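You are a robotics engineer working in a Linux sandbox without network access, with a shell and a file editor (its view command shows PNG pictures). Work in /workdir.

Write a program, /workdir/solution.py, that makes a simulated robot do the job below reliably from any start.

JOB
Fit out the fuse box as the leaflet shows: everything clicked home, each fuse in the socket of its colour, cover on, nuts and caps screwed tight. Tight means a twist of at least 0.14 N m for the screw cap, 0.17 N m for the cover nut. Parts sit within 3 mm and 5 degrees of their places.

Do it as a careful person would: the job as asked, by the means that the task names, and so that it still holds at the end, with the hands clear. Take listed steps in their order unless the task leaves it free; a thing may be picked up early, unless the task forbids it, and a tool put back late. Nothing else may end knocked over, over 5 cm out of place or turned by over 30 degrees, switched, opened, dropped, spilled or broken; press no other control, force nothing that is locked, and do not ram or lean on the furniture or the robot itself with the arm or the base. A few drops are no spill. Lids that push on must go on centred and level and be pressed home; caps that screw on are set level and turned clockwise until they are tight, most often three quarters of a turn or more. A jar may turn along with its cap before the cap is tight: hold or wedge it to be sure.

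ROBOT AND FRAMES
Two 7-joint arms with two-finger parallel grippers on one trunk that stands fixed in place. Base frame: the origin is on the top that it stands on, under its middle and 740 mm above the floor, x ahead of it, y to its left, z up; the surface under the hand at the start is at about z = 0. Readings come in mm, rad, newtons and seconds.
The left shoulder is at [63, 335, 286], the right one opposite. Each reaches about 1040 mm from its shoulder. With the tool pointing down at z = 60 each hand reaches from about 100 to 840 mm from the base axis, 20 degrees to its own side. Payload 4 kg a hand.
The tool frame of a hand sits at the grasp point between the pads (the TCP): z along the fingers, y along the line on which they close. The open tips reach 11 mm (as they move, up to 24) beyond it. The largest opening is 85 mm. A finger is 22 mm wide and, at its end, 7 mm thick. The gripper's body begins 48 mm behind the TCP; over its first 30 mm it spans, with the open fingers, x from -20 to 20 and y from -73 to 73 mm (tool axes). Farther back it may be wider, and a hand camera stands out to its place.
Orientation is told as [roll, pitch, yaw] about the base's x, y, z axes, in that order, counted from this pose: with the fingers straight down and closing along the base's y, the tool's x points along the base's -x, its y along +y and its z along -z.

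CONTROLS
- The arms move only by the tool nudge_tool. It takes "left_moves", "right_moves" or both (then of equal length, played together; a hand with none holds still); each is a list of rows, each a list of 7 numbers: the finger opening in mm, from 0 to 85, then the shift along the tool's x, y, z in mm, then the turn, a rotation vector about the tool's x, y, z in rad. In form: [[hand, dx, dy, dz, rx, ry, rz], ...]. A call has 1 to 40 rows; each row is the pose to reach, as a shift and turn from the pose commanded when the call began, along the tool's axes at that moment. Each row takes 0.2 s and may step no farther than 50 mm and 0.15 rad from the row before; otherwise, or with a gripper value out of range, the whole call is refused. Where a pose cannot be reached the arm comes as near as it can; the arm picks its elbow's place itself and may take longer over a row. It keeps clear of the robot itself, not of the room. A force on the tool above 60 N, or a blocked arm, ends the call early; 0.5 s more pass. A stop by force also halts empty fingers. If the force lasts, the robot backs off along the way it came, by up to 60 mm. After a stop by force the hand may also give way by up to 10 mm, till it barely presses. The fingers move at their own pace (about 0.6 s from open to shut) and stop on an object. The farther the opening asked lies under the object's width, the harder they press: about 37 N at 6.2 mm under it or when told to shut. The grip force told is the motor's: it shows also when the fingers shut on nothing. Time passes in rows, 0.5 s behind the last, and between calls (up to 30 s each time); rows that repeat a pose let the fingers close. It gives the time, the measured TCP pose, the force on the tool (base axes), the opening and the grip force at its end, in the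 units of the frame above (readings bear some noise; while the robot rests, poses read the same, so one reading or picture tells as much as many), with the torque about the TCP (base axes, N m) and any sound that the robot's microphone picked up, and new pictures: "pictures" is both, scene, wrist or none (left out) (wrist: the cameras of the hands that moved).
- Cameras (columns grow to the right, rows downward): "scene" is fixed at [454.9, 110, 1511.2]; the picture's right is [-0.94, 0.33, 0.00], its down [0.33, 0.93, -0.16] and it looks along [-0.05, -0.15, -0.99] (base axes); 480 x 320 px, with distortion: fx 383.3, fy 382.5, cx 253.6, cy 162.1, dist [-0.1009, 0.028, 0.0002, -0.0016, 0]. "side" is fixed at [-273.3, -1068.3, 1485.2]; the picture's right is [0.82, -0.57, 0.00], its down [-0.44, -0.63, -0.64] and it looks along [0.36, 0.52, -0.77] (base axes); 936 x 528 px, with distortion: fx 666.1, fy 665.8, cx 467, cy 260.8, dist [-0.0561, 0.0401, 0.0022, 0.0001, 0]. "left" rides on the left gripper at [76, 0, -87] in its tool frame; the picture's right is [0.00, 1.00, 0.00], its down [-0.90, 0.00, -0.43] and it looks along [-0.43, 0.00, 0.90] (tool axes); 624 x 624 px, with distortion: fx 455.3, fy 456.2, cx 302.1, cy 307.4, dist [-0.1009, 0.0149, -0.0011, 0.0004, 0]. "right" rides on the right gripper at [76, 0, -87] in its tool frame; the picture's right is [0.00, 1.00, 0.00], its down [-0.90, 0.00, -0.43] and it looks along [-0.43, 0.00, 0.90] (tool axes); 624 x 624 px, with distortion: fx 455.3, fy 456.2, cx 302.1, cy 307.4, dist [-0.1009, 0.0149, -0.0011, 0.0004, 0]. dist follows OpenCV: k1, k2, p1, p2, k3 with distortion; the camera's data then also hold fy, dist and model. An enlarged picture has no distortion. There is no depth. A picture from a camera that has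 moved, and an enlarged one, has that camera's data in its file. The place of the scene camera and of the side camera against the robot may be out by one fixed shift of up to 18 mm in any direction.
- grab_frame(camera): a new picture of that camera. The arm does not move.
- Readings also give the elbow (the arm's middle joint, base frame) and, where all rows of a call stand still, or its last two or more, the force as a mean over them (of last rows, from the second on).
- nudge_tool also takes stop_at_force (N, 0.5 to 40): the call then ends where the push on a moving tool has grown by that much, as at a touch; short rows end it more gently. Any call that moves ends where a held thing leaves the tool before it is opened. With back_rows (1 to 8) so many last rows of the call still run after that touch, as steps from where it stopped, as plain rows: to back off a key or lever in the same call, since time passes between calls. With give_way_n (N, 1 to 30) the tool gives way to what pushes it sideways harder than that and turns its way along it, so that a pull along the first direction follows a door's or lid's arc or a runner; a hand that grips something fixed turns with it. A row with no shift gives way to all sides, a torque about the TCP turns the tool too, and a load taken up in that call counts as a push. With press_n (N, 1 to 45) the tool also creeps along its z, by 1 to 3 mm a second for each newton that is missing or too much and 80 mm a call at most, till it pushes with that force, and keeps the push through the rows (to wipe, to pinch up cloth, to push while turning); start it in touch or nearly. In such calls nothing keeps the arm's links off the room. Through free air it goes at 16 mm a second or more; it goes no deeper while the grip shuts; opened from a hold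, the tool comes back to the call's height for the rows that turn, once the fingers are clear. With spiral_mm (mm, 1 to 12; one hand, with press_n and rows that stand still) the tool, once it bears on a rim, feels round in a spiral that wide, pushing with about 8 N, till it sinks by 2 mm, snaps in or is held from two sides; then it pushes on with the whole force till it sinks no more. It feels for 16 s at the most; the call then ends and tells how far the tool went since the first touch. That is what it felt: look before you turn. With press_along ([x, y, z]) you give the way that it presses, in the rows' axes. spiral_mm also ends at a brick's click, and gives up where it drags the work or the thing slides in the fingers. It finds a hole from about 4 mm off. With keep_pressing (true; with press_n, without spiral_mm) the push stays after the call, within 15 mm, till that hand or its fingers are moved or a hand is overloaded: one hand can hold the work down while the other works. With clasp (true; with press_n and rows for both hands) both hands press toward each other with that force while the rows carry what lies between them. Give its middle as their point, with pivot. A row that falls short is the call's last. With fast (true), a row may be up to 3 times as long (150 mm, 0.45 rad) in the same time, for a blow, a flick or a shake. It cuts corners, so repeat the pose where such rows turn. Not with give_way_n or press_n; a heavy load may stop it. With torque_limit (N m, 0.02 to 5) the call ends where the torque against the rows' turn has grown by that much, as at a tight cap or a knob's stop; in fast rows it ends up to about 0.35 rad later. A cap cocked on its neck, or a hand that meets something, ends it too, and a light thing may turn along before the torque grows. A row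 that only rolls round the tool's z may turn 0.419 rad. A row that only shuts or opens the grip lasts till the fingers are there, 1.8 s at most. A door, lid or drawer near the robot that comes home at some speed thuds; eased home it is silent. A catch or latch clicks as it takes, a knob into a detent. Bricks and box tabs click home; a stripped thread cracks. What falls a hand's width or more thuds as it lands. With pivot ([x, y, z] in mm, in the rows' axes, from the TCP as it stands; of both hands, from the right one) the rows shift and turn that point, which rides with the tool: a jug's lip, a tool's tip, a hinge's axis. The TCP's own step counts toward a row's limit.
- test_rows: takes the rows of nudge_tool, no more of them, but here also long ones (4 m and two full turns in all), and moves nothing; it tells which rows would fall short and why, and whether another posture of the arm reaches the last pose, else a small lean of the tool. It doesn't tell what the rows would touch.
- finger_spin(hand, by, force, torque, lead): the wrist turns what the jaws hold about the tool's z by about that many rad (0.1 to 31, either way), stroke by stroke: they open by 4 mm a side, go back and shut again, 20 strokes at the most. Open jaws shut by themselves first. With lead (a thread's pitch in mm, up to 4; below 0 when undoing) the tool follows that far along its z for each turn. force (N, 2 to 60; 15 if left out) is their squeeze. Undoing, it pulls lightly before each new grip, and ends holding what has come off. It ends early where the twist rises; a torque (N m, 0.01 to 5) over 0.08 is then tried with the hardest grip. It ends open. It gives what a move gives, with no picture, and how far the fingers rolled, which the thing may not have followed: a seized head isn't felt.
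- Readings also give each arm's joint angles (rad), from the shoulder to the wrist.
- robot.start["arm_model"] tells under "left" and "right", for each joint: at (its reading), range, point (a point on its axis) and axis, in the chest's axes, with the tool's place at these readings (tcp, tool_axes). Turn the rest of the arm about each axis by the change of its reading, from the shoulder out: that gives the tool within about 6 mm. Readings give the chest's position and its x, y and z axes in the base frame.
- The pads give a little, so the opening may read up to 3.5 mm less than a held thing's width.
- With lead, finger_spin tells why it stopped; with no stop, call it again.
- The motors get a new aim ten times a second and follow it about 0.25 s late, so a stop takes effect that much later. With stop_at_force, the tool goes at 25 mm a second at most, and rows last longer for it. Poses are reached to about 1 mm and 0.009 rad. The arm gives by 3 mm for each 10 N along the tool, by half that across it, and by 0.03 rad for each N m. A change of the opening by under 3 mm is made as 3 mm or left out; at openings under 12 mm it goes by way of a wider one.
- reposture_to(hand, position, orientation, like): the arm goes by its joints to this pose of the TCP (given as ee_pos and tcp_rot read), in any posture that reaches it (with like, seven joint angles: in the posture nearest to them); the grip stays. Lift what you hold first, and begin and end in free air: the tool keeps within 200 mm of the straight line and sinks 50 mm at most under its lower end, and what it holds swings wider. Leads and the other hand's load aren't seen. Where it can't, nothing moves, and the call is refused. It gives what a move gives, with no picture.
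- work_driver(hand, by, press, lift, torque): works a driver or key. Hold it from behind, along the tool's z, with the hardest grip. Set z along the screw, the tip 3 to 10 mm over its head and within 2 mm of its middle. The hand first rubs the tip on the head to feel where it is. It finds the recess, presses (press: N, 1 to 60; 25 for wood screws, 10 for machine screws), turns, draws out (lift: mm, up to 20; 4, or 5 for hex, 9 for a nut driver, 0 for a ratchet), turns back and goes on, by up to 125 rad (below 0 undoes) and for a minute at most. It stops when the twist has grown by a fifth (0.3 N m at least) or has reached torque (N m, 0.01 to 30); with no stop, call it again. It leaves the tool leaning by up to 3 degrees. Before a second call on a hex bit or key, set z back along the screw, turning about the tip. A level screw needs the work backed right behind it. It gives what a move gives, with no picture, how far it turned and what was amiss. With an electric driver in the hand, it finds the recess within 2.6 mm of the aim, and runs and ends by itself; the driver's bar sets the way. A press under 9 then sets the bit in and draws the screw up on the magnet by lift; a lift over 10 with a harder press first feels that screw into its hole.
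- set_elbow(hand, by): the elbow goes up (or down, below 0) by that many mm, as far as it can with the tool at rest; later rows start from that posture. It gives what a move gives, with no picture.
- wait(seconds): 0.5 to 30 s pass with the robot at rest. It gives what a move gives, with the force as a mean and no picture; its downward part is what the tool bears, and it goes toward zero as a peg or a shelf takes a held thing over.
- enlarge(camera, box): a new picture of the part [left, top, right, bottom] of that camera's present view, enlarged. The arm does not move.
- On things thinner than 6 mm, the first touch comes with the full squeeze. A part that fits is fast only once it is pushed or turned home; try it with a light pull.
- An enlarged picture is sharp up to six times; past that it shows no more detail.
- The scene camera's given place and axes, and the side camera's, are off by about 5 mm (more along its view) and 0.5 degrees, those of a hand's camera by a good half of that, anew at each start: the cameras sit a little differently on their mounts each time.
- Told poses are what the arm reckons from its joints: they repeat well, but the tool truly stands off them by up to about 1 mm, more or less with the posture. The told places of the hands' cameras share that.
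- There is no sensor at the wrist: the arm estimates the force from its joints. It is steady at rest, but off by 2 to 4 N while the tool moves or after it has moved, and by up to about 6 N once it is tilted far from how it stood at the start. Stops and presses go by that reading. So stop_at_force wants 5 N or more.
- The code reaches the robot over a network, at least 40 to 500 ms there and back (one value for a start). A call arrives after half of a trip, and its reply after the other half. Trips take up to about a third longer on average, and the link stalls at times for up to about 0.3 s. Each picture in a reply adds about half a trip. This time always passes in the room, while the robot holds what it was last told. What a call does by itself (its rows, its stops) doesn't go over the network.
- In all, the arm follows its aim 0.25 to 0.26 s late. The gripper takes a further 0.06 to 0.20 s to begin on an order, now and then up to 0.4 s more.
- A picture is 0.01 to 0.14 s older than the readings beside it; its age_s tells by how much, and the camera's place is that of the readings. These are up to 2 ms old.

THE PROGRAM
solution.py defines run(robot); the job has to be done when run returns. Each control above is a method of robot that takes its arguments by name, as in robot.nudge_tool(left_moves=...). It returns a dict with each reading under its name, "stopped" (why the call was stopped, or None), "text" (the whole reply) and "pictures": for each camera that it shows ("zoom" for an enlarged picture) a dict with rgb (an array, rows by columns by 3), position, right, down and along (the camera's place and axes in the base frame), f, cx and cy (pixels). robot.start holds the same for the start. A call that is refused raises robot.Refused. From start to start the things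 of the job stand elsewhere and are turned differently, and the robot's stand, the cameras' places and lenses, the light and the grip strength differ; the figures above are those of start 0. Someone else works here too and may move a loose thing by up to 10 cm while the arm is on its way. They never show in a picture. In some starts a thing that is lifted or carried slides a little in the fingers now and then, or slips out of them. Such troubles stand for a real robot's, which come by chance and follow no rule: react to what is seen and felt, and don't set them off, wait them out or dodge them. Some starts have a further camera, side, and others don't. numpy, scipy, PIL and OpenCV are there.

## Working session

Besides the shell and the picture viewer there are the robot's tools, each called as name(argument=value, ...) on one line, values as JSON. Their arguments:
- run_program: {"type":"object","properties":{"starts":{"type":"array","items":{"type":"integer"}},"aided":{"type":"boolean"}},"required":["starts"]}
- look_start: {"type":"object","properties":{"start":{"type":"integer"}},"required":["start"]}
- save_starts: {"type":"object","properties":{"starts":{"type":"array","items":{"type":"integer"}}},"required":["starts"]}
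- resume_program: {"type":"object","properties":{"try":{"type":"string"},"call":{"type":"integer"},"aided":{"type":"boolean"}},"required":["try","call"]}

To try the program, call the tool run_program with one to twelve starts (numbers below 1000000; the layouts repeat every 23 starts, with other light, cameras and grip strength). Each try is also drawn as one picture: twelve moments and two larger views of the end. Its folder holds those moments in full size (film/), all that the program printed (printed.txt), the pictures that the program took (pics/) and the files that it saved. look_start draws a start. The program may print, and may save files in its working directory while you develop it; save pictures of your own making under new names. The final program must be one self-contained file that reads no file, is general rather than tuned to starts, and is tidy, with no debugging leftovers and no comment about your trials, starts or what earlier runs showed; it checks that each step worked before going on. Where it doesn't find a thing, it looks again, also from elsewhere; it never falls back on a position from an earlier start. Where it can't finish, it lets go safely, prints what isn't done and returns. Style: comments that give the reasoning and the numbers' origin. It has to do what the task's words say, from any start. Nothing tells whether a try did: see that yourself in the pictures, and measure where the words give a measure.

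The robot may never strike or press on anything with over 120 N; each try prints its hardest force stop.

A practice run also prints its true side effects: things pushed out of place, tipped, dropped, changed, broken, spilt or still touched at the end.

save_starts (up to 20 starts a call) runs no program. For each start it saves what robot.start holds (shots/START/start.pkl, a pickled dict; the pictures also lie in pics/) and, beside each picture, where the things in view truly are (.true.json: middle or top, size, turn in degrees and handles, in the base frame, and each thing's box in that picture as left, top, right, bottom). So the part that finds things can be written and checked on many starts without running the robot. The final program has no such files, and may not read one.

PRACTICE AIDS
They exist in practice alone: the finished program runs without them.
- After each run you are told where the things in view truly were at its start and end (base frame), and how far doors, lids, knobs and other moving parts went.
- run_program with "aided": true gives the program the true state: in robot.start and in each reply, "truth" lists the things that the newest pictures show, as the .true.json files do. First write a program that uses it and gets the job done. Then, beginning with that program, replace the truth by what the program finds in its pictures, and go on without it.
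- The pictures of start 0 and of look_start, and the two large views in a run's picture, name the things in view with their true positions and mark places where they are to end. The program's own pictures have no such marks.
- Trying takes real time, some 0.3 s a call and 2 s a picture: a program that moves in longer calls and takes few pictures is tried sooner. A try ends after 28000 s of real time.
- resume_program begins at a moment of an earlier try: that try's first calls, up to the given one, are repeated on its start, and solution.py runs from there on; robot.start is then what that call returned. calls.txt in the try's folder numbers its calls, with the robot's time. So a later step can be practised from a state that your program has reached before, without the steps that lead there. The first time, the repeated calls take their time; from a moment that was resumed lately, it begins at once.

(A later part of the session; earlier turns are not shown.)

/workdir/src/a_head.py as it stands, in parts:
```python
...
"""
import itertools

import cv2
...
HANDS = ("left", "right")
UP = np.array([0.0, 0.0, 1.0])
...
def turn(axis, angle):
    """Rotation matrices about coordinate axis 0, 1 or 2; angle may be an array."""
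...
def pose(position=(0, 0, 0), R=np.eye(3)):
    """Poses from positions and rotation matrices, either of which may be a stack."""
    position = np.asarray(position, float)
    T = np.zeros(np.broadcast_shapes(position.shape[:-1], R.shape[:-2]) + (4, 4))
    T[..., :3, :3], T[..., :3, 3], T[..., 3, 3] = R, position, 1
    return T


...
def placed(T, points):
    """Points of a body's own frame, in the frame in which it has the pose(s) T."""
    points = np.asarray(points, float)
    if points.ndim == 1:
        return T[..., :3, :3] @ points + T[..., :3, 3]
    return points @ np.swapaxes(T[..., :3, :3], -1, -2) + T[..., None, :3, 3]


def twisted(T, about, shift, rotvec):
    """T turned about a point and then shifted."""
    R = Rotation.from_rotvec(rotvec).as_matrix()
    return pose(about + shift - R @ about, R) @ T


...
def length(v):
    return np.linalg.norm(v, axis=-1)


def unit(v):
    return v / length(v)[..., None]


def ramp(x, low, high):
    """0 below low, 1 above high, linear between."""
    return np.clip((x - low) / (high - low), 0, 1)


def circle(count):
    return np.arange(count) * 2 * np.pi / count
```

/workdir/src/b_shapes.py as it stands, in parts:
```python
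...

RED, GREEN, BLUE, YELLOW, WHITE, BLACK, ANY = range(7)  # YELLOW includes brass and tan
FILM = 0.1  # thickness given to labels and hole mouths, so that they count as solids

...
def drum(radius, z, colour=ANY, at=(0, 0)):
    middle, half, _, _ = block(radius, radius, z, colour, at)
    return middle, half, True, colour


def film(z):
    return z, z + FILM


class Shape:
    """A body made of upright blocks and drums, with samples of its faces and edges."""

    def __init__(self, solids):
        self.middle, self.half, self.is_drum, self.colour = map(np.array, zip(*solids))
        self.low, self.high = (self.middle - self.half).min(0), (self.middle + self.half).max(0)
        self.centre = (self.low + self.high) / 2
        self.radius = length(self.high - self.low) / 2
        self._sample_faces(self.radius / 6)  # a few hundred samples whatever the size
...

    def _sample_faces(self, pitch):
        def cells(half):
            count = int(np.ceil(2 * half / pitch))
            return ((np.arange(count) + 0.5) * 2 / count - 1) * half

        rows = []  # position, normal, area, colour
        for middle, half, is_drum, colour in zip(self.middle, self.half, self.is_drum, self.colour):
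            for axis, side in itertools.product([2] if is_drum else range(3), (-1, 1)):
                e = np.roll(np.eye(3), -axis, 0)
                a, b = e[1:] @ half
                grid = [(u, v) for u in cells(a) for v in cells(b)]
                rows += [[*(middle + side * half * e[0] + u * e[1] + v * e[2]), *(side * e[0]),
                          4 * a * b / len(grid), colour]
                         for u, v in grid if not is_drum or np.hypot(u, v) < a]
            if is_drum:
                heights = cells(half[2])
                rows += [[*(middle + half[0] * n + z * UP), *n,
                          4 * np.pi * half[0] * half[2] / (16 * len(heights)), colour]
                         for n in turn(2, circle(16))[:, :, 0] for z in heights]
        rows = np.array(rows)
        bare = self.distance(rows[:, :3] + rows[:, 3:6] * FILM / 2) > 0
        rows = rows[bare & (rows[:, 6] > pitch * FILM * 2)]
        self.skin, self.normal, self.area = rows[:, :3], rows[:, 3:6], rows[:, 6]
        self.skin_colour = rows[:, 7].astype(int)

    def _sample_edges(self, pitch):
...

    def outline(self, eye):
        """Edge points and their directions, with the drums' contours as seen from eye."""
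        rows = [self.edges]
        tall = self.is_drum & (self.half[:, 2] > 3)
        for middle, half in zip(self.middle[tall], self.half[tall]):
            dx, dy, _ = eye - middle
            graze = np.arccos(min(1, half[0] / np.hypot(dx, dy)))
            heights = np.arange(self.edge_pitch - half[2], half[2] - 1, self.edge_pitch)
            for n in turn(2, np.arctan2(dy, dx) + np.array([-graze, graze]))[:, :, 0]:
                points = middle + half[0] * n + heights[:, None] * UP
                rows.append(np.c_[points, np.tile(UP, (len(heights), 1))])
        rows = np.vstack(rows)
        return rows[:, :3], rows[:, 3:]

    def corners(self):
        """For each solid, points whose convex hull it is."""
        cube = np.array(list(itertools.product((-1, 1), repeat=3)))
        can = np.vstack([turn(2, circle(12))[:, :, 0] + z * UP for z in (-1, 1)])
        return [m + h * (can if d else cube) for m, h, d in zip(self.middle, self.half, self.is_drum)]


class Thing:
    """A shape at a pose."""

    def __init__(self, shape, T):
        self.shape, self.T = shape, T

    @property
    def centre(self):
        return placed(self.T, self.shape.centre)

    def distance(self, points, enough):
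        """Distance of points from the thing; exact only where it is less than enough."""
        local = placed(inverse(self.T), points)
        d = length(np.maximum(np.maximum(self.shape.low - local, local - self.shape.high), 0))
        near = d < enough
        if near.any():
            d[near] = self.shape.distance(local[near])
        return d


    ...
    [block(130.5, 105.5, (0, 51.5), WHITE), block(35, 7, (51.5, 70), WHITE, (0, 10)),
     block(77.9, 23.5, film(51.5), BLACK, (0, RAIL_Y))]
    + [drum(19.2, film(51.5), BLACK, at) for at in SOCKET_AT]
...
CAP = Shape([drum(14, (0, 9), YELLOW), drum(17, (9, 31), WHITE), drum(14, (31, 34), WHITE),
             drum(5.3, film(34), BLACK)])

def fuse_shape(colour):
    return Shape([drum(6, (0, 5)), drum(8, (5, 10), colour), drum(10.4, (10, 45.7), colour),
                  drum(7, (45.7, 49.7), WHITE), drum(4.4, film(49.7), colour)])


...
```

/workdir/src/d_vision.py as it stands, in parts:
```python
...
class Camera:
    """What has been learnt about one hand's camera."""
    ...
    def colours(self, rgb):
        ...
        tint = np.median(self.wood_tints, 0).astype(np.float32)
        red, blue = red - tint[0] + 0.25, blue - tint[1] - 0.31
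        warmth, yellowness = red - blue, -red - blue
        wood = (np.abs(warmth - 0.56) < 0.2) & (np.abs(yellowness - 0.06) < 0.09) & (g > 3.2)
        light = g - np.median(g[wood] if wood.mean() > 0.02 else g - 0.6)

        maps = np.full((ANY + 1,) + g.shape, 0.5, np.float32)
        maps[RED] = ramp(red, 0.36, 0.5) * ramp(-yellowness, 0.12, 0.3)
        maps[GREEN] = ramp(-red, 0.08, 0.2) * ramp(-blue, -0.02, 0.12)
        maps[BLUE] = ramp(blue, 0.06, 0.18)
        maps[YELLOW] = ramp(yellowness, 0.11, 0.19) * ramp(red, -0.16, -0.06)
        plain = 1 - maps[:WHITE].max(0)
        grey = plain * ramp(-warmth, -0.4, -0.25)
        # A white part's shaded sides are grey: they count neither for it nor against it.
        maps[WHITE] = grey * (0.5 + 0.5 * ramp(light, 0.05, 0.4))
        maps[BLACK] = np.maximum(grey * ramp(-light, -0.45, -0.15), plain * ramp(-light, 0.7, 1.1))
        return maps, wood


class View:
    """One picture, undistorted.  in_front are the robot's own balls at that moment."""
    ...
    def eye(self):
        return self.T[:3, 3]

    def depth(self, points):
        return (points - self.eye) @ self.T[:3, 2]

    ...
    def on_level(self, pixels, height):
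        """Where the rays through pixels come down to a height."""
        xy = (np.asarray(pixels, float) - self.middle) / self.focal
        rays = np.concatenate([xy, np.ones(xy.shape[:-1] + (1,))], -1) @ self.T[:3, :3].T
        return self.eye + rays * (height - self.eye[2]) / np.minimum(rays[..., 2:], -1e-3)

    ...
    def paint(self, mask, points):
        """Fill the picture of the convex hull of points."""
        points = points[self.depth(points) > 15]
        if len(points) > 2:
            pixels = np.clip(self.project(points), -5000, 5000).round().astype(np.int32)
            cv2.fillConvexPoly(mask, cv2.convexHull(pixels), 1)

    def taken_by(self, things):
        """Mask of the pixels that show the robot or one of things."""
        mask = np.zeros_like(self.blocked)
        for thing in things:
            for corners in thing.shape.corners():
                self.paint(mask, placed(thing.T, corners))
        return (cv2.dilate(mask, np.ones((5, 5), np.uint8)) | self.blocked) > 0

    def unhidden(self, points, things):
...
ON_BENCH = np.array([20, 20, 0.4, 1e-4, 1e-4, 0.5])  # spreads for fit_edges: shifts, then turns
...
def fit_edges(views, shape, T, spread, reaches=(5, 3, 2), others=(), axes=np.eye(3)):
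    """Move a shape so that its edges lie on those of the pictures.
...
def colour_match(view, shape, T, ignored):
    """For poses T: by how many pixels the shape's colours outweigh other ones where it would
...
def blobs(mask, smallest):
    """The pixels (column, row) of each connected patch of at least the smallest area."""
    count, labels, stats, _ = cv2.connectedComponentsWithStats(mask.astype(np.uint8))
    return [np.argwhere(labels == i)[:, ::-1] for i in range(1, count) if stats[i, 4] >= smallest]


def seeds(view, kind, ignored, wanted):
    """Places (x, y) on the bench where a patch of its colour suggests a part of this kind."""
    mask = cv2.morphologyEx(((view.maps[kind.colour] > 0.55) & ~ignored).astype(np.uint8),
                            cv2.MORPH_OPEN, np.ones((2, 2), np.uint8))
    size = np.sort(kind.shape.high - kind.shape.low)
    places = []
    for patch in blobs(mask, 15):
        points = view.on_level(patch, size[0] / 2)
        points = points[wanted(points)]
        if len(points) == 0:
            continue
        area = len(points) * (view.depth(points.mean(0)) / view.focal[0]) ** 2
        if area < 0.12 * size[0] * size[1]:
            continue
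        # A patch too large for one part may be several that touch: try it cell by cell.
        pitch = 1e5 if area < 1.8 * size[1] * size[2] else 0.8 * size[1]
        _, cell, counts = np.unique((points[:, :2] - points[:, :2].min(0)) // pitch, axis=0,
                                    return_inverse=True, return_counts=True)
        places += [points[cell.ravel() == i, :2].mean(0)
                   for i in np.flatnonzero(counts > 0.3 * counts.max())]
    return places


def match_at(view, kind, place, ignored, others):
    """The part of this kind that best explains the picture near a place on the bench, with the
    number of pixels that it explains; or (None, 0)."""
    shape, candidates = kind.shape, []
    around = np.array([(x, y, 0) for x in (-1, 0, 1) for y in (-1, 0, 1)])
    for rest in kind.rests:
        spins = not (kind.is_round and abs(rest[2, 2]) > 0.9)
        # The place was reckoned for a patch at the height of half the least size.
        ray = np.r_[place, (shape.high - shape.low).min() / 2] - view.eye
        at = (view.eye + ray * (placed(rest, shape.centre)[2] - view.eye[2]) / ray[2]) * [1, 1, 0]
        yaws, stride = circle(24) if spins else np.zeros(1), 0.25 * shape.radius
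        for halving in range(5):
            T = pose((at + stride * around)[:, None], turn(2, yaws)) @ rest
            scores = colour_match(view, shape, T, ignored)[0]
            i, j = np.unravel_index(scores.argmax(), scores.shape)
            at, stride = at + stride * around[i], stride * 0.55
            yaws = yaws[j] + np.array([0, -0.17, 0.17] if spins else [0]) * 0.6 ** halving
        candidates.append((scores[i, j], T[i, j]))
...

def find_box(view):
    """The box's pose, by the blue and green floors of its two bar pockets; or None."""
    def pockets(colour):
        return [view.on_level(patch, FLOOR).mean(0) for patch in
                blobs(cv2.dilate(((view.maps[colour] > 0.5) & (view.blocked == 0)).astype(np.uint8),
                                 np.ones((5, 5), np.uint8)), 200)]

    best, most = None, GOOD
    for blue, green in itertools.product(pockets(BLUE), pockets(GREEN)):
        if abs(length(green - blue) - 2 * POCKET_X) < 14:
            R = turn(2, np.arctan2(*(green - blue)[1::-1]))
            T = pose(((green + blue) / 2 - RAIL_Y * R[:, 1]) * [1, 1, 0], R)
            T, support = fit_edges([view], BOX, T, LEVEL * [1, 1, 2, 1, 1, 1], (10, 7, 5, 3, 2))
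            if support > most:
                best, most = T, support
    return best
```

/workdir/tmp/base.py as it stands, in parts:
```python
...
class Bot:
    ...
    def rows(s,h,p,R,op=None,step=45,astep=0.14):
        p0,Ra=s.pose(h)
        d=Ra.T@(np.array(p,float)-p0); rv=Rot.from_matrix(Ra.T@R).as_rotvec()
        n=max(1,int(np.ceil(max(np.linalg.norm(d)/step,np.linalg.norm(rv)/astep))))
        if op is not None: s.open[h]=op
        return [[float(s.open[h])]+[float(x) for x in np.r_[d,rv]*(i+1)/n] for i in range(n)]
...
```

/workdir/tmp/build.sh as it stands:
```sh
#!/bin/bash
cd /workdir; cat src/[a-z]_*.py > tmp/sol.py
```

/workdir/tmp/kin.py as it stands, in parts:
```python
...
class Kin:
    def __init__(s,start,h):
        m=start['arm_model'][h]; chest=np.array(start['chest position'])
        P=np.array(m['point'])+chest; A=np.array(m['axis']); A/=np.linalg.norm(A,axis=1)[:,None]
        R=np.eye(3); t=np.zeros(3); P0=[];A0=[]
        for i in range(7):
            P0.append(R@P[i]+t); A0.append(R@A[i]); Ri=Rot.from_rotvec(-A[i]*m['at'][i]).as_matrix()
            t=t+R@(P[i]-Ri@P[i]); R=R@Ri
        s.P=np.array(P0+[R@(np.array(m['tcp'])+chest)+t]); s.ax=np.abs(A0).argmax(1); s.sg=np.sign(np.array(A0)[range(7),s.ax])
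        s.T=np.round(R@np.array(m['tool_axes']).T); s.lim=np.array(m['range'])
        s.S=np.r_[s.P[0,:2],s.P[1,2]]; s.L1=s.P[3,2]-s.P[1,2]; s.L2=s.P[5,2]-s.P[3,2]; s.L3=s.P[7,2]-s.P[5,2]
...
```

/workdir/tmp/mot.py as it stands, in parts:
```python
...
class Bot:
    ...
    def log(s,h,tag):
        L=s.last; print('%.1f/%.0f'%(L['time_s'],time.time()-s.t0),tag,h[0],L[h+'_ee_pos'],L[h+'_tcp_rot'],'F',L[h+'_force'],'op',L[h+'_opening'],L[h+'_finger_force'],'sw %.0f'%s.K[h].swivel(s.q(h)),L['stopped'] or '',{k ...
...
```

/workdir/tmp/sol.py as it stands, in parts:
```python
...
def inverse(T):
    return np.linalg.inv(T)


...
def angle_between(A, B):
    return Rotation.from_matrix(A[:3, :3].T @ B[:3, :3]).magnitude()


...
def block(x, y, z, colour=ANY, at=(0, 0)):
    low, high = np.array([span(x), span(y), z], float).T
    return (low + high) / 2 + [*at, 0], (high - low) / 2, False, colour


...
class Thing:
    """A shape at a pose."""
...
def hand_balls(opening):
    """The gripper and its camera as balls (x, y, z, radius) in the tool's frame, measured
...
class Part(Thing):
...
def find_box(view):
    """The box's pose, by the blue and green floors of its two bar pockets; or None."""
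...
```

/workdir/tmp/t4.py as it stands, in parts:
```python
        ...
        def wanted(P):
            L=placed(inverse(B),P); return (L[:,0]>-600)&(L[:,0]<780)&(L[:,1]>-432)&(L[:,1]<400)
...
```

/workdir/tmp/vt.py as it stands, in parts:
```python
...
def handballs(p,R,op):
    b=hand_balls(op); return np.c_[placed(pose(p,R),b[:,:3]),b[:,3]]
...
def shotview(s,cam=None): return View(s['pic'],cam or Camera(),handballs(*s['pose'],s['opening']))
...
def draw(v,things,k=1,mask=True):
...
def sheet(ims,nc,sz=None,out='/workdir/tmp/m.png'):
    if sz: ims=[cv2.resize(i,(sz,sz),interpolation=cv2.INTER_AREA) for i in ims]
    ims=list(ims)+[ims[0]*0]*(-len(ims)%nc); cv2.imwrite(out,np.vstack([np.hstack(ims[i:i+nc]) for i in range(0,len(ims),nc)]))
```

```bash
cd /workdir; python3 - <<'E'
import re
p='src/b_shapes.py'; s=open(p).read()
s=s.replace('''RED, GREEN, BLUE, YELLOW, WHITE, BLACK, ANY = range(7)  # YELLOW includes brass and tan
''','''# Colour classes.  YELLOW includes brass and tan; a HOLE in the cover is anything but white.
RED, GREEN, BLUE, YELLOW, WHITE, BLACK, HOLE, ANY = range(8)
''')
old=s[s.index('class Shape:'):s.index('    def _sample_faces')]
new='''class Body:
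    """A body made of upright blocks and drums."""

    def __init__(self, solids):
        self.middle, self.half, self.is_drum, self.colour = map(np.array, zip(*solids))
        self.low, self.high = (self.middle - self.half).min(0), (self.middle + self.half).max(0)
        self.centre = (self.low + self.high) / 2
        self.radius = length(self.high - self.low) / 2

    def distances(self, points):
        """Signed distance of each point from each solid, negative inside."""
        d = np.abs(points[..., None, :] - self.middle)
        radial = np.hypot(d[..., 0], d[..., 1]) - self.half[:, 0]
        d = d - self.half
        dx = np.where(self.is_drum, radial, d[..., 0])
        dy = np.where(self.is_drum, -1e6, d[..., 1])
        outside = np.sqrt(sum(np.maximum(v, 0) ** 2 for v in (dx, dy, d[..., 2])))
        return outside + np.minimum(np.maximum(np.maximum(dx, dy), d[..., 2]), 0)

    def distance(self, points):
        return self.distances(points).min(-1)

    def corners(self):
        """For each solid, points whose convex hull it is."""
        cube = np.array(list(itertools.product((-1, 1), repeat=3)))
        can = np.vstack([turn(2, circle(12))[:, :, 0] + z * UP for z in (-1, 1)])
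        return [m + h * (can if d else cube) for m, h, d in zip(self.middle, self.half, self.is_drum)]


class Shape(Body):
    """A body with samples of its faces and edges, to be matched to pictures."""

    def __init__(self, solids):
        super().__init__(solids)
        self._sample_faces(self.radius / 6)  # a few hundred samples whatever the size
        self._sample_edges(min(self.radius / 12, 7))

'''
s=s.replace(old,new)
i=s.index('    def corners(self):',s.index('def outline')); j=s.index('\nclass Thing')
s=s[:i].rstrip()+'\n\n'+s[j:]
s=s.replace('film(51.5), BLACK','film(51.5), HOLE').replace('drum(5.3, film(34), BLACK)','drum(5.3, film(34))').replace('drum(7, (45.7, 49.7), WHITE)','drum(7, (45.7, 49.7))')
s=s.replace('"""A shape at a pose."""','"""A body or shape at a pose."""')
open(p,'w').write(s)
p='src/a_head.py'; s=open(p).read()
s=s.replace('import itertools\n','import heapq\nimport itertools\n'); open(p,'w').write(s)

p='src/d_vision.py'; s=open(p).read()
s=s.replace('''        maps[GREEN] = ramp(-red, 0.08, 0.2) * ramp(-blue, -0.02, 0.12)
''','''        # Green blurred into wood is a dark olive; bright pixels of that hue are glaring brass.
        olive = ramp(yellowness, 0.11, 0.19) * ramp(-red, -0.12, -0.02) * ramp(-light, -0.3, -0.1)
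        maps[GREEN] = np.maximum(ramp(-red, 0.08, 0.2) * ramp(-blue, -0.02, 0.12), olive)
''')
s=s.replace('''        return maps, wood
''','''        maps[HOLE] = 1 - maps[WHITE]
        return maps, wood
''')
i=s.index('def seeds(')
s=s[:i]+'''def seeds(view, kind, ignored, wanted):
    """Points over the bench where a patch of its colour suggests a part of this kind."""
    mask = cv2.morphologyEx(((view.maps[kind.colour] > 0.55) & ~ignored).astype(np.uint8),
                            cv2.MORPH_OPEN, np.ones((2, 2), np.uint8))
    size = np.sort(kind.shape.high - kind.shape.low)
    places = []
    for patch in blobs(mask, 15):
        points = view.on_level(patch, size[0] / 2)
        points = points[wanted(points)]
        if len(points) == 0:
            continue
        area = len(points) * (view.depth(points.mean(0)) / view.focal[0]) ** 2
        if area < 0.15 * size[0] * size[1] or area > 12 * size[1] * size[2]:
            continue
        # A patch too large for one part may be several that touch: try it cell by cell.
        pitch = 1e5 if area < 1.8 * size[1] * size[2] else 0.8 * size[1]
        _, cell, counts = np.unique((points[:, :2] - points[:, :2].min(0)) // pitch, axis=0,
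                                    return_inverse=True, return_counts=True)
        places += [points[cell.ravel() == i].mean(0)
                   for i in np.flatnonzero(counts > 0.3 * counts.max())]
    return places


def match_at(view, kind, place, ignored, others, least_seen):
    """The part of this kind that best explains the picture round a point, with the number of
    pixels that it explains; or (None, 0).  least_seen is the share of it that must show."""
    shape, candidates = kind.shape, []
    around = np.array([(x, y, 0) for x in (-1, 0, 1) for y in (-1, 0, 1)])
    ray = place - view.eye
    for rest in kind.rests:
        spins = not (kind.is_round and abs(rest[2, 2]) > 0.9)
        at = (view.eye + ray * (placed(rest, shape.centre)[2] - view.eye[2]) / ray[2]) * [1, 1, 0]
        # Each half turn is tried by itself, since most parts look much alike from both ends.
        for yaws in np.split(circle(24), 2 // kind.symmetry or 2) if spins else [np.zeros(1)]:
            best_at, stride = at, 0.25 * shape.radius
            for halving in range(5):
                T = pose((best_at + stride * around)[:, None], turn(2, yaws)) @ rest
                scores = colour_match(view, shape, T, ignored)[0]
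                i, j = np.unravel_index(scores.argmax(), scores.shape)
                best_at, stride = best_at + stride * around[i], stride * 0.55
                yaws = yaws[j] + np.array([0, -0.17, 0.17] if spins else [0]) * 0.6 ** halving
            candidates.append((scores[i, j], T[i, j]))
    best, most = None, 0
    for score, T in candidates:
        if score < max(10, 0.7 * max(c[0] for c in candidates)):
            continue
        reach = np.clip(2.5 * view.focal[0] / view.depth(T[:3, 3]), 3, 9)  # 2.5 mm
        T, support = fit_edges([view], shape, T, ON_BENCH, (reach, 3, 2), others)
        score, judged, whole = colour_match(view, shape, T, ignored)
        # From afar a part on its head looks like one on its foot, which is far more common.
        explained = score * support ** 2 * (0.8 if T[2, 2] < -0.9 else 1)
        if judged > least_seen * whole and explained > most:
            best, most = Part(kind, T, support * ramp(score / judged, 0.05, 0.45)), explained
    return best, most


def stands_alone(view, part, ignored):
    """Whether a part's colour ends at its outline, so that it isn't a piece of something larger."""
    inner = view.outline_mask([part])
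    index = np.nonzero(cv2.dilate(inner, np.ones((7, 7), np.uint8)) > inner)
    return np.where(ignored[index], 0.4, view.maps[part.kind.colour][index] > 0.55).mean() < 0.25


GOOD = 0.5  # true matches come out over 0.6, chance ones under 0.4


def find_parts(view, kinds, known, wanted):
    """Parts of these kinds that lie on the bench in a picture, apart from the known things.
    wanted tells for points whether to search there."""
    ignored = view.taken_by(known)
    matches = [match_at(view, kind, place, ignored, known, 0.7)
               for kind in kinds for place in seeds(view, kind, ignored, wanted)]
    parts = []
    for part, _ in sorted(matches, key=lambda m: -m[1]):
        if part and part.quality > GOOD and stands_alone(view, part, ignored):
            _, judged, whole = colour_match(view, part.shape, part.T, ignored)
            if judged > 0.6 * whole:  # else a better match has explained these pixels
                parts.append(part)
                ignored = ignored | view.taken_by([part])
    return parts


'''+s[s.index('def find_box'):]
s=s.replace('''    def taken_by(self, things):
        """Mask of the pixels that show the robot or one of things."""
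        mask = np.zeros_like(self.blocked)
        for thing in things:
            for corners in thing.shape.corners():
                self.paint(mask, placed(thing.T, corners))
        return (cv2.dilate(mask, np.ones((5, 5), np.uint8)) | self.blocked) > 0
''','''    def outline_mask(self, things):
        """Mask of the pixels that show one of things, and two more all round for the blur."""
        mask = np.zeros_like(self.blocked)
        for thing in things:
            for corners in thing.shape.corners():
                self.paint(mask, placed(thing.T, corners))
        return cv2.dilate(mask, np.ones((5, 5), np.uint8))

    def taken_by(self, things):
        """Mask of the pixels that show the robot or one of things."""
        return (self.outline_mask(things) | self.blocked) > 0
''')
open(p,'w').write(s)
E
cat > src/e_chain.py <<'E'
# ---------------------------------------------------------------------------- kinematics

SWIVELS = np.radians(np.arange(-90, 91, 10))  # the elbow's places round the shoulder-wrist line
LIMIT_MARGIN = 0.06  # rad kept from each joint's end, for the robot's own small corrections


class Chain:
    """One arm's kinematics, from the model that the robot gives at the start."""

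    def __init__(self, start, hand):
        model = start["arm_model"][hand]
        # Undo the angles at which the model is given: the arm then stands straight up, with
        # the joints' axes along z and y by turns.
        T, points, axes = pose(start["chest position"]), [], []
        for point, axis, angle in zip(np.array(model["point"]), unit(np.array(model["axis"])), model["at"]):
            points.append(placed(T, point))
            axes.append(T[:3, :3] @ axis)
            T = T @ twisted(np.eye(4), point, 0, -angle * axis)
        self.points = np.array(points + [placed(T, model["tcp"])])
        self.axis = np.abs(axes).argmax(1)
        self.sign = np.sign(np.array(axes)[range(7), self.axis])
        self.tool_axes = np.round(T[:3, :3] @ np.transpose(model["tool_axes"]))
        self.limits = np.array(model["range"])
        self.shoulder = np.r_[self.points[0, :2], self.points[1, 2]]
        self.upper_arm, self.forearm, self.hand = np.diff(self.points[1::2, 2])

    def frames(self, q):
        """For postures q (count x 7): the joints' points and axes, and the tool's poses."""
        R, points, axes = np.tile(np.eye(3), (len(q), 1, 1)), [np.tile(self.points[0], (len(q), 1))], []
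        for i in range(7):
            axes.append(R[:, :, self.axis[i]] * self.sign[i])
            R = R @ turn(self.axis[i], q[:, i] * self.sign[i])
            points.append(points[i] + R @ (self.points[i + 1] - self.points[i]))
        return np.stack(points[:7], 1), np.stack(axes, 1), pose(points[7], R @ self.tool_axes)

    def tool(self, q):
        return self.frames(np.atleast_2d(q))[2].reshape(np.shape(q)[:-1] + (4, 4))

    def margin(self, q):
        return np.minimum(q - self.limits[:, 0], self.limits[:, 1] - q).min(-1)

    def postures(self, T):
        """Rough postures that give the tool the pose T, and how awkward each is (in seconds,
        so that it can be weighed against travel).  The links' small offsets are left out."""
        line = T[:3, 3] - self.hand * T[:3, 2] - self.shoulder
        distance, u = length(line), unit(line)
        bend = (distance ** 2 - self.upper_arm ** 2 - self.forearm ** 2) / (2 * self.upper_arm * self.forearm)
        if abs(bend) > 1:
            return np.zeros((0, 7)), np.zeros(0)
        elbow = np.full(len(SWIVELS), np.arccos(bend))
        top = unit(UP - u[2] * u)
        out = np.cos(SWIVELS)[:, None] * top + np.sin(SWIVELS)[:, None] * np.cross(u, top)
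        along = (self.upper_arm + self.forearm * bend) / distance
        z, y = along * u + np.sqrt(1 - along ** 2) * out, np.cross(out, u)
        upper = np.stack([np.cross(y, z), y, z], 2)
        wrist = np.swapaxes(upper @ turn(1, elbow), 1, 2) @ T[:3, :3] @ self.tool_axes.T

        def angles(R, side):  # about z, y and z again; there are two solutions
            return np.c_[np.arctan2(side * R[:, 1, 2], side * R[:, 0, 2]),
                         side * np.arccos(np.clip(R[:, 2, 2], -1, 1)),
                         np.arctan2(side * R[:, 2, 1], -side * R[:, 2, 0])]

        q = np.vstack([np.c_[angles(upper, a), elbow, angles(wrist, b)]
                       for a in (1, -1) for b in (1, -1)]) * self.sign
        margin = self.margin(q)
        # The robot is most at ease with its elbow up and its joints well within their ranges.
        awkward = 8 * np.abs(np.tile(SWIVELS, 4)) + 40 * np.maximum(0.3 - margin, 0) + 6 * (np.abs(q[:, 2]) > 1.6)
        return q[margin > 0], awkward[margin > 0]

    def follow(self, q, poses):
        """The exact postures near q for each of poses, or None if one is out of reach."""
        q = np.tile(q, (len(poses), 1))
        for _ in range(6):
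            points, axes, T = self.frames(q)
            # 300 mm count as much as 1 rad.
            error = np.c_[(poses - T)[:, :3, 3] / 300,
                          Rotation.from_matrix(poses[:, :3, :3] @ np.swapaxes(T[:, :3, :3], 1, 2)).as_rotvec()]
            J = np.concatenate([np.cross(axes, T[:, None, :3, 3] - points) / 300, axes], 2)
            q += (J @ np.linalg.solve(np.swapaxes(J, 1, 2) @ J + 1e-3 * np.eye(6), error[..., None]))[..., 0]
        return q if length(error).max() < 0.003 and self.margin(q).min() > LIMIT_MARGIN else None

    def balls(self, q, carried):
        """For postures q: the column, the upper arm, the forearm and what the tool carries
        (balls in its frame), each as balls.  The radii take in the joints' housings."""
        points, _, T = self.frames(q)

        def link(a, b, count, radius):
            centres = np.linspace(a, b, count, axis=1)
            return np.concatenate([centres, np.full(centres.shape[:2] + (1,), radius)], 2)

        foot = np.tile(self.shoulder * [1, 1, 0], (len(q), 1))
        return (link(foot, points[:, 1], 9, 50), link(points[:, 1], points[:, 3], 10, 58),
                link(points[:, 3], points[:, 5], 8, 52), balls_at(T, carried))


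def balls_at(T, balls):
    centres = placed(T, balls[:, :3])
    return np.concatenate([centres, np.broadcast_to(balls[:, 3:], centres.shape[:-1] + (1,))], -1)


def travel_time(q, to):
    """Seconds that reposture_to takes, as timed."""
    return 0.7 + 2.9 * np.abs(to - q).max(-1)


E
cat > tmp/t6.py <<'E'
from vt import *
MAST=np.array([(0,0,z,52) for z in (5,40)]+[(x,y,97,27) for x in range(-110,66,25) for y in(-14,14)]+[(-20-0.35*z,0,110+z,26) for z in range(0,800,25)],float)
ims=[]
for n in (1,20):
    S=pickle.load(open(f'/workdir/runs/007_start{n}/shots.pkl','rb')); st=pickle.load(open(f'/workdir/shots/{n}/start.pkl','rb'))
    C={h:Chain(st,h) for h in HANDS}
    for k in ('R3','L3','L1'):
        s=S[k]; h=s['hand']; b=[MAST,handballs(*s['pose'],85)]
        for a in HANDS: b+= [x[0] for x in C[a].balls(s['allq'][a][None],hand_balls(85))[:3+(a!=h)]]
        print(C[h].tool(s['q'])[:3,3]-s['pose'][0], C[h].sign, C[h].axis)
        v=View(s['pic'],Camera(),np.vstack(b)); ims.append(draw(v,[]))
sheet(ims,3)
st=pickle.load(open(f'/workdir/shots/0/start.pkl','rb')); C={h:Chain(st,h) for h in HANDS}
b=[MAST]+[x[0] for a in HANDS for x in C[a].balls(np.array([st[a+'_joint angles']]),hand_balls(85))]
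v=View(st['pictures']['side'],Camera(),np.vstack(b)); cv2.imwrite('m2.png',draw(v,[]))
E
tmp/build.sh; cd tmp; python3 t6.py; python3 -c "
import cv2,numpy as np
a=cv2.imread('m.png');b=cv2.imread('m2.png');b=np.pad(b,((0,0),(0,a.shape[1]-b.shape[1]),(0,0)));cv2.imwrite('m.png',cv2.resize(np.vstack([a,b]),None,fx=.8,fy=.8,interpolation=cv2.INTER_AREA))"
```

```text
[ 0.33 -0.18 -0.16] [ 1.  1. -1.  1. -1.  1. -1.] [2 1 2 1 2 1 2]
[-0.17 -0.06  0.06] [-1.  1.  1.  1.  1.  1.  1.] [2 1 2 1 2 1 2]
[-0.61  0.08 -0.17] [-1.  1.  1.  1.  1.  1.  1.] [2 1 2 1 2 1 2]
[ 0.5  -0.06  0.26] [ 1.  1. -1.  1. -1.  1. -1.] [2 1 2 1 2 1 2]
[ 0.58 -0.06 -0.33] [-1.  1.  1.  1.  1.  1.  1.] [2 1 2 1 2 1 2]
[-0.07 -0.33 -0.52] [-1.  1.  1.  1.  1.  1.  1.] [2 1 2 1 2 1 2]
```

View /workdir/tmp/m.png

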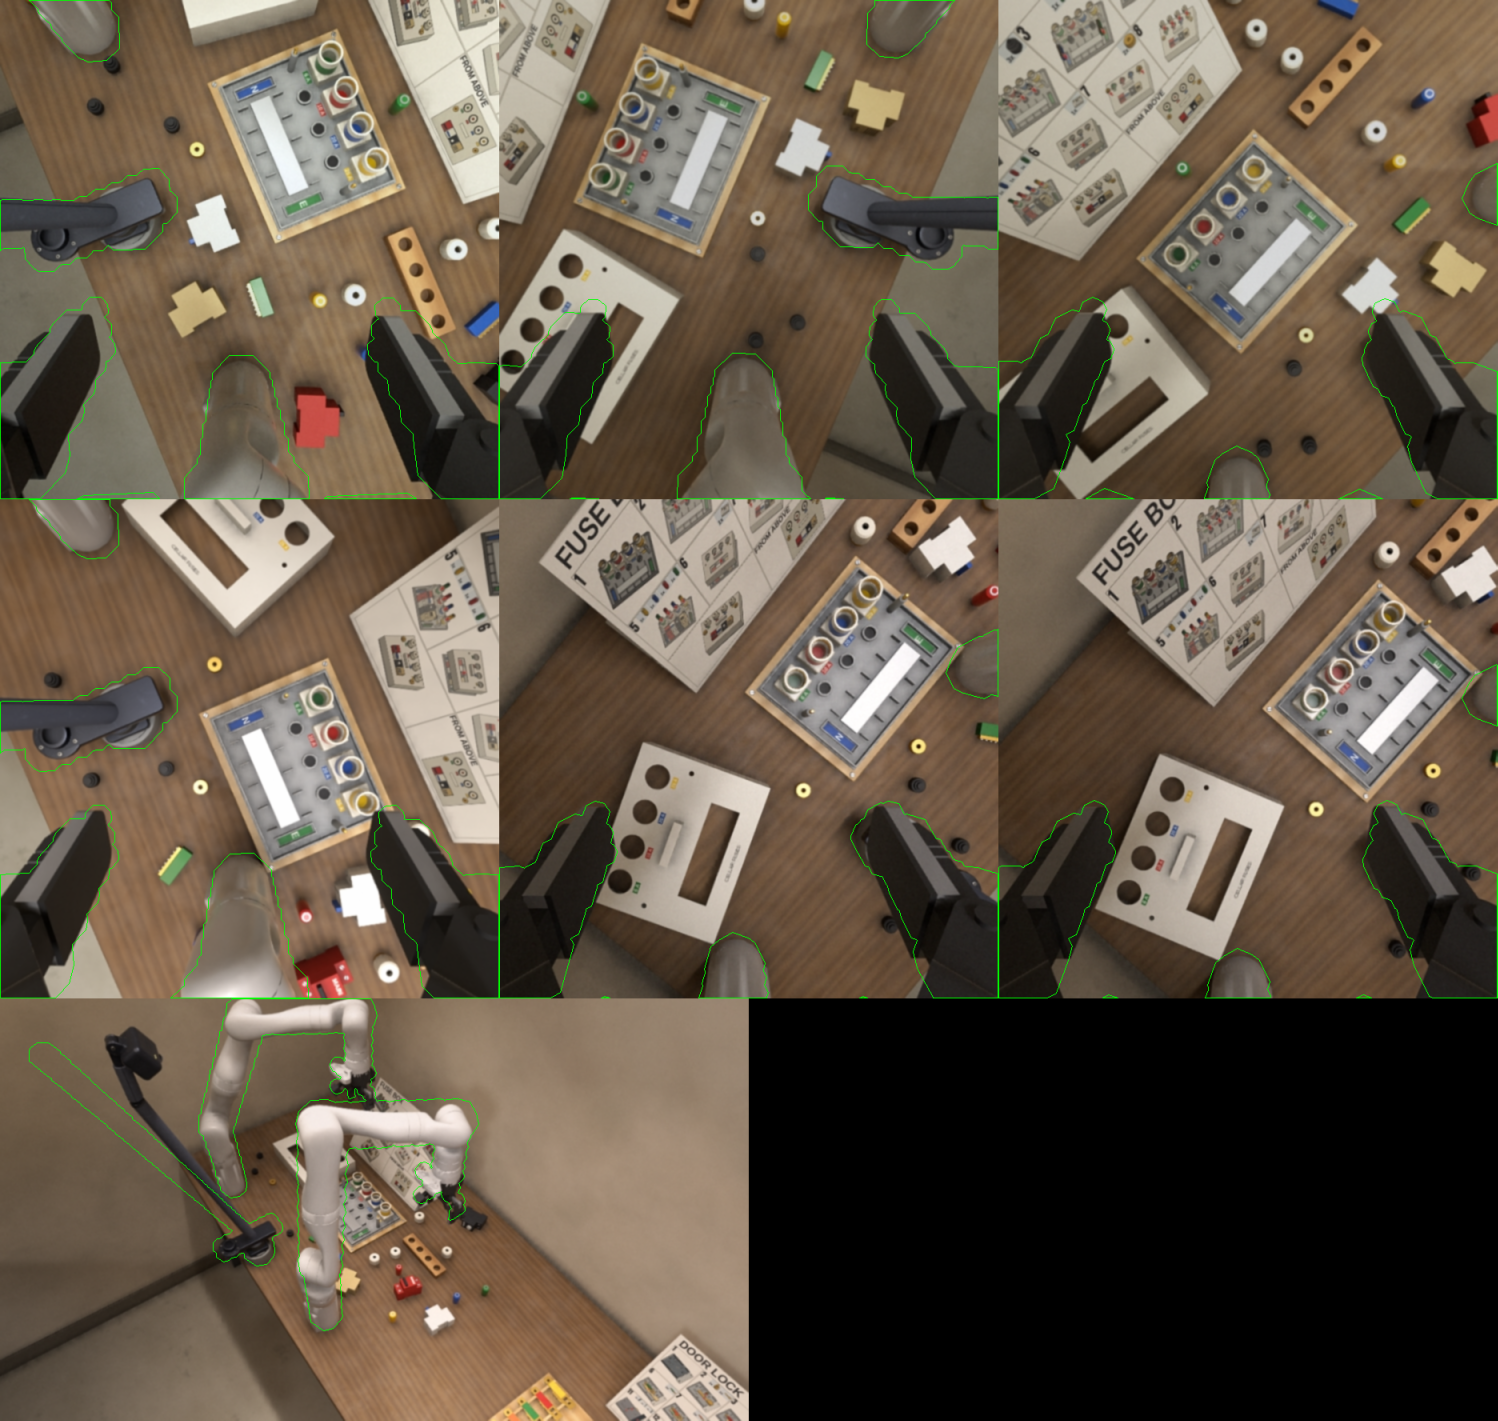

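```bash
cd /workdir/tmp; cat > t7.py <<'E'
from vt import *
st=pickle.load(open(f'/workdir/shots/0/start.pkl','rb'))
v=View(st['pictures']['side'],Camera(),[])
for px in [(243,231),(215,197),(180,155),(138,102),(122,70),(115,45),(143,50),(160,68),(140,30)]:
    px=np.array(px)/0.8; px[1]-=0.3; d=v.T[:3,:3]@np.r_[(px-v.middle)/v.focal,1]; print(px,v.eye-d*v.eye[1]/d[1])
for n in (1,16,20):
    S=pickle.load(open(f'/workdir/runs/007_start{n}/shots.pkl','rb'))
    cams={h:Camera() for h in HANDS}; V={k:shotview(s,cams[s['hand']]) for k,s in S.items()}
    for k,v in V.items():
        B=find_box(v)
        if B is None: continue
        out=[]
        for h in (15,20,25,30,35):
            sh=Shape([block(88,20,(0,h))]+[drum(11.5,film(h),at=(x,0)) for x in(-66,-22,22,66)])
            T,sup=fit_edges([v],sh,B@pose((292,71,0)),ON_BENCH,(7,5,3,2)); out.append((h,(inverse(B)@T)[:2,3].round(0).tolist(),round(float(sup),2)))
        print(n,k,out)
E
python3 t7.py
```

```text
[303.75 288.45] [-30.63   0.   142.13]
[268.75 245.95] [-77.41   0.   337.71]
[225.   193.45] [-124.66    0.    531.82]
[172.5 127.2] [-167.      0.    721.14]
[152.5  87.2] [-170.99    0.    807.9 ]
[143.75  55.95] [-164.12    0.    865.35]
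[178.75  62.2 ] [-116.57    0.    835.38]
[200.   84.7] [-96.72   0.   782.32]
[175.   37.2] [-107.87    0.    879.09]
1 R1 [(15, [295.0, 75.0], 0.37), (20, [295.0, 75.0], 0.35), (25, [296.0, 75.0], 0.37), (30, [295.0, 75.0], 0.48), (35, [295.0, 75.0], 0.59)]
1 R3 [(15, [295.0, 74.0], 0.35), (20, [297.0, 75.0], 0.42), (25, [295.0, 74.0], 0.52), (30, [294.0, 74.0], 0.65), (35, [293.0, 72.0], 0.57)]
1 L1 [(15, [297.0, 75.0], 0.53), (20, [296.0, 75.0], 0.43), (25, [293.0, 75.0], 0.51), (30, [292.0, 75.0], 0.6), (35, [289.0, 75.0], 0.61)]
1 L3 [(15, [297.0, 75.0], 0.44), (20, [295.0, 74.0], 0.57), (25, [293.0, 73.0], 0.74), (30, [290.0, 78.0], 0.54), (35, [287.0, 77.0], 0.47)]
1 L2 [(15, [292.0, 71.0], 0.0), (20, [292.0, 71.0], 0.0), (25, [292.0, 71.0], 0.0), (30, [292.0, 71.0], 0.0), (35, [292.0, 71.0], 0.0)]Traceback (most recent call last):
  File "/workdir/tmp/t7.py", line 7, in <module>
    S=pickle.load(open(f'/workdir/runs/007_start{n}/shots.pkl','rb'))
                  ~~~~^^^^^^^^^^^^^^^^^^^^^^^^^^^^^^^^^^^^^^^^^^^^^^
FileNotFoundError: [Errno 2] No such file or directory: '/workdir/runs/007_start16/shots.pkl'
```

```bash
cd /workdir; cat > src/f_room.py <<'E'
# ------------------------------------------------------------------------------ the room

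# The robot's camera mast between the arms, as balls: foot, bracket, leaning pole and head.
MAST = np.array([(0, 0, z, 50) for z in (5, 40)]
                + [(x, y, 97, 26) for x in range(-110, 66, 25) for y in (-12, 12)]
                + [(-23 - 0.237 * z, 0, 110 + z, 26) for z in range(0, 650, 25)]
                + [(-135, 0, 830, 80)], float)
BENCH_TOP = Thing(Body([block(3000, 3000, (-100, 0))]), np.eye(4))

# The bench's free top in the box's frame; the box is screwed to it.  Beyond it lie a wall at
# the left and at the back, and another job's things at the right.
BENCH_X, BENCH_Y = (-605, 800), (-432, 405)


def furniture(box):
    """The fixed things round the box, measured from pictures and made 10 mm or so larger."""
    leaflet = pose((0, 172, 0), turn(0, -0.515))  # it leans back; the block takes in its stand
    return [Thing(BOX, box),
            Thing(Body([block((201, 384), (50, 98), (0, 33))]), box),  # the empty fuse rack
            Thing(Body([block(222, (0, 60), (0, 355))]), box @ leaflet),
            Thing(Body([block(222, (200, BENCH_Y[1]), (0, 8))]), box),
            Thing(Body([block(60, (290, BENCH_Y[1]), (0, 200))]), box),
            Thing(Body([block((-900, BENCH_X[0]), 1500, (0, 2000))]), box),
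            Thing(Body([block(1500, (BENCH_Y[1], 700), (0, 2000))]), box),
            Thing(Body([block((BENCH_X[1], 1500), BENCH_Y, (0, 350))]), box)]


# Till the box is found, the arms keep over the leaflet's height and clear of the walls as
# they would be if the robot stood as near to them as the bench allows.
UNKNOWN_ROOM = [Thing(Body([solid]), np.eye(4)) for solid in (
    block((250, 1500), 1500, (0, 320)), block((630, 1500), 1500, (0, 2000)),
    block(1500, (420, 1500), (0, 2000)))]


def gap(balls, things, spheres, enough=30.0):
    """The least distance of each set of balls (... x count x 4) from things and from spheres
    (other balls); larger distances than enough are told as enough."""
    centres, radii = balls[..., :3], balls[..., 3]
    reach = radii.max() + enough
    low, high = centres.reshape(-1, 3).min(0) - reach, centres.reshape(-1, 3).max(0) + reach

    def near(centre, radius):
        return length(centre - np.clip(centre, low, high)) < radius

    least = np.full(radii.shape, enough)
    for thing in things:
        if near(thing.centre, thing.shape.radius):
            least = np.minimum(least, thing.distance(centres, radii + enough) - radii)
    for sphere in spheres[near(spheres[:, :3], spheres[:, 3])]:
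        least = np.minimum(least, length(centres - sphere[:3]) - radii - sphere[3])
    return least.min(-1)


def gap_between(balls, others):
    """The least distance between two sets of balls (count x ... x 4), for each count."""
    a, b = balls[:, :, None], others[:, None]
    return (length(a[..., :3] - b[..., :3]) - a[..., 3] - b[..., 3]).min((1, 2))


def in_sight(eye, points, balls):
    """Whether the lines from eye to points pass all balls."""
    rays = unit(points - eye)
    along = rays @ (balls[:, :3] - eye).T
    passes = length(balls[:, :3] - eye) ** 2 - along ** 2 > balls[:, 3] ** 2
    return (passes | (along < 0) | (along > length(points - eye)[:, None])).all(1)


E
cat > src/g_arm.py <<'E'
# ------------------------------------------------------------------------------- the arms

class Trouble(Exception):
    """A step did not work as planned; it can be tried again."""


class Arm:
    """One arm with its gripper and camera: its commands, and what it last read."""

    def __init__(self, robot, hand):
        self.robot, self.hand = robot, hand
        self.chain, self.camera = Chain(robot.start, hand), Camera()
        self.opening = WIDEST  # as commanded
        self.part = None  # the part in the fingers,
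        self.held = None  # its pose in the tool's frame,
        self.held_width = None  # and the opening at which they stopped on it
        self.box = None  # the box's pose as this arm reckons it
        self.heard = []
        self._read(robot.start)
        self.aim = self.T  # rows count from the commanded pose, which readings only come near
        self.camera_pose = inverse(self.T) @ camera_pose(robot.start["pictures"][hand])

    def _read(self, reply):
        def reading(name):
            return reply[f"{self.hand}_{name}"]

        self.T = pose(reading("ee_pos"), Rotation.from_euler("xyz", reading("tcp_rot")).as_matrix() @ TOOL_DOWN)
        self.q, self.width = np.array(reading("joint angles")), reading("opening")
        self.stopped = reply.get("stopped")
        self.heard.append(str(reply.get("heard")))

    def _check(self, reply):
        """Read a move's reply, and notice if the part has left the fingers."""
        self._read(reply)
        if self.part is None:
            return
        if abs(self.width - self.held_width) > 3 or "left the tool" in (self.stopped or ""):
            part, self.part = self.part, None
            part.doubted, self.aim = True, self.T
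            raise Trouble(f"the {part.kind} slipped out of the fingers")
        self.part.T = self.T @ self.held

    def carried(self):
        """The hand and its load, as balls in the tool's frame."""
        balls = hand_balls(self.width)
        return balls if self.part is None else np.vstack([balls, balls_at(self.held, self.part.kind.balls)])

    def balls(self):
        return np.hstack(self.chain.balls(self.q[None], self.carried()))[0]

    def go(self, q):
        """Move by the joints to a posture."""
        T = self.chain.tool(q)
        angles = Rotation.from_matrix(T[:3, :3] @ TOOL_DOWN).as_euler("xyz")
        reply = self.robot.reposture_to(hand=self.hand, position=T[:3, 3].tolist(),
                                        orientation=angles.tolist(), like=q.tolist())
        self._check(reply)
        self._arrive(T)

    def move(self, T, opening=None, step=30, touch=None):
        """Move the tool straight to the pose T, by step mm a row.  With touch, stop where it
        meets that force, and tell whether it did."""
        way = inverse(self.aim) @ T
        way = np.r_[way[:3, 3], Rotation.from_matrix(way[:3, :3]).as_rotvec()]
        count = int(min(40, max(length(way[:3]) / step, length(way[3:]) / 0.1) + 1))
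        self._nudge(np.linspace(way / count, way, count), opening, **{"stop_at_force": touch} if touch else {})
        if touch and "force on the tool changed" in (self.stopped or ""):
            self.aim = self.T
            return True
        self._arrive(T)
        return False

    def _arrive(self, T):
        # A pose out of reach doesn't stop a call, so the readings have to tell.
        if self.stopped or length((self.T - T)[:3, 3]) > 3 or angle_between(self.T, T) > 0.04:
            self.aim = self.T
            raise Trouble(f"the {self.hand} hand fell short of its aim ({self.stopped})")
        self.aim = T

    def _nudge(self, rows, opening=None, **options):
        self.opening = self.opening if opening is None else opening
        moves = [[float(self.opening), *row] for row in rows.tolist()]
        self._check(self.robot.nudge_tool(**{self.hand + "_moves": moves}, **options))

    def press(self, force, seconds=1.0, **options):
        """Push along the tool with a force."""
        self._nudge(np.zeros((round(seconds / 0.2), 6)), press_n=force, **options)
        self.aim = self.T

    def fingers(self, opening):
        self._nudge(np.zeros((1, 6)), opening)
        if self.stopped:
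            self.aim = self.T

    def grasp(self, part, width):
        self.fingers(0)
        # The pads' give takes up to 3.5 mm off the reading.
        if not -4 < self.width - width < 2:
            part.doubted = True
            raise Trouble(f"the fingers shut to {self.width} mm on a {part.kind} of {width} mm")
        # Shutting on it has brought the part to the middle between the pads and in line with them.
        self.part, self.held_width = part, self.width

    def release(self, opening):
        self.part = None
        self.fingers(opening)

    def spin(self, angle, torque, lead):
        """Screw what is between the fingers in by an angle at most, and end with them open.
        Returns the angle rolled and whether the torque was reached."""
        self.part = None
        reply = self.robot.finger_spin(hand=self.hand, by=angle, force=15, torque=torque, lead=lead)
        self._read(reply)
        self.aim, self.opening = self.T, self.width
        log("   spin", {k: v for k, v in reply.items() if not k.startswith(("left_", "right_", "chest", "text", "pict", "truth"))})  # dev
        return reply["fingers rolled"], "rose to the torque" in (self.stopped or "")

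    def picture(self, in_front):
        """A new picture; in_front are the balls of the robot's other parts."""
        reply = self.robot.grab_frame(camera=self.hand)
        links = self.chain.balls(self.q[None], hand_balls(self.width))
        return View(reply["pictures"][self.hand], self.camera, np.vstack([in_front, *np.hstack(links)]))


E
grep -n "fingers rolled" -r runs/*/printed.txt | head -3 | cut -c1-700; grep -n "heard" -r runs/*/printed.txt | head -3 | cut -c1-300; df -h /workdir | tail -1; ls runs/010_start0/pics | head -5; head -5 runs/010_start0/calls.txt | cut -c1-250
```

```text
runs/010_start0/printed.txt:87:206.7/272 spin l [391.0, 73.5, 103.0] [0.008, 0.0, 1.88] F [0.2, -2.8, 2.2] op 0.0 30.2 sw -8 the grip shut on nothing {'stops so far': '2, the hardest at 60 N', 'fingers rolled': 3.665, 'strokes': 2}
runs/010_start0/printed.txt:88:209.1/276 spin l [391.0, 73.5, 103.0] [0.008, 0.0, 1.88] F [0.2, -2.9, 2.2] op 0.0 29.5 sw -8 the jaws are shut, and hold nothing {'stops so far': '2, the hardest at 60 N', 'fingers rolled': 0.0, 'strokes': 0}
runs/010_start0/printed.txt:111:fingers rolled: 0.0
runs/009_start0/printed.txt:16:31.9/40 press {'press_n': 30} l [394.5, -34.8, 47.7] [0.0, 0.0, 3.138] F [-7.4, 5.4, 29.6] op 24.8 36.8 sw -1  {'heard': 'snap'}
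runs/009_start0/printed.txt:39:heard: snap
runs/009_start0/printed.txt:74:110.8/134 line r [324.2, -407.4, 94.3] [0.002, -0.005, -1.827] F [-1.3, 0.1, 2.2] op 62.7 0.0 sw 1  {'heard': 'thud'}
/dev/vda        252G  2.0G   80G   3% /
000_left.json
000_left.png
000_right.json
000_right.png
000_scene.json
1 3.6 s reposture_to
2 11.5 s reposture_to
3 12.8 s nudge_tool
4 13.9 s nudge_tool
5 15.7 s nudge_tool
```

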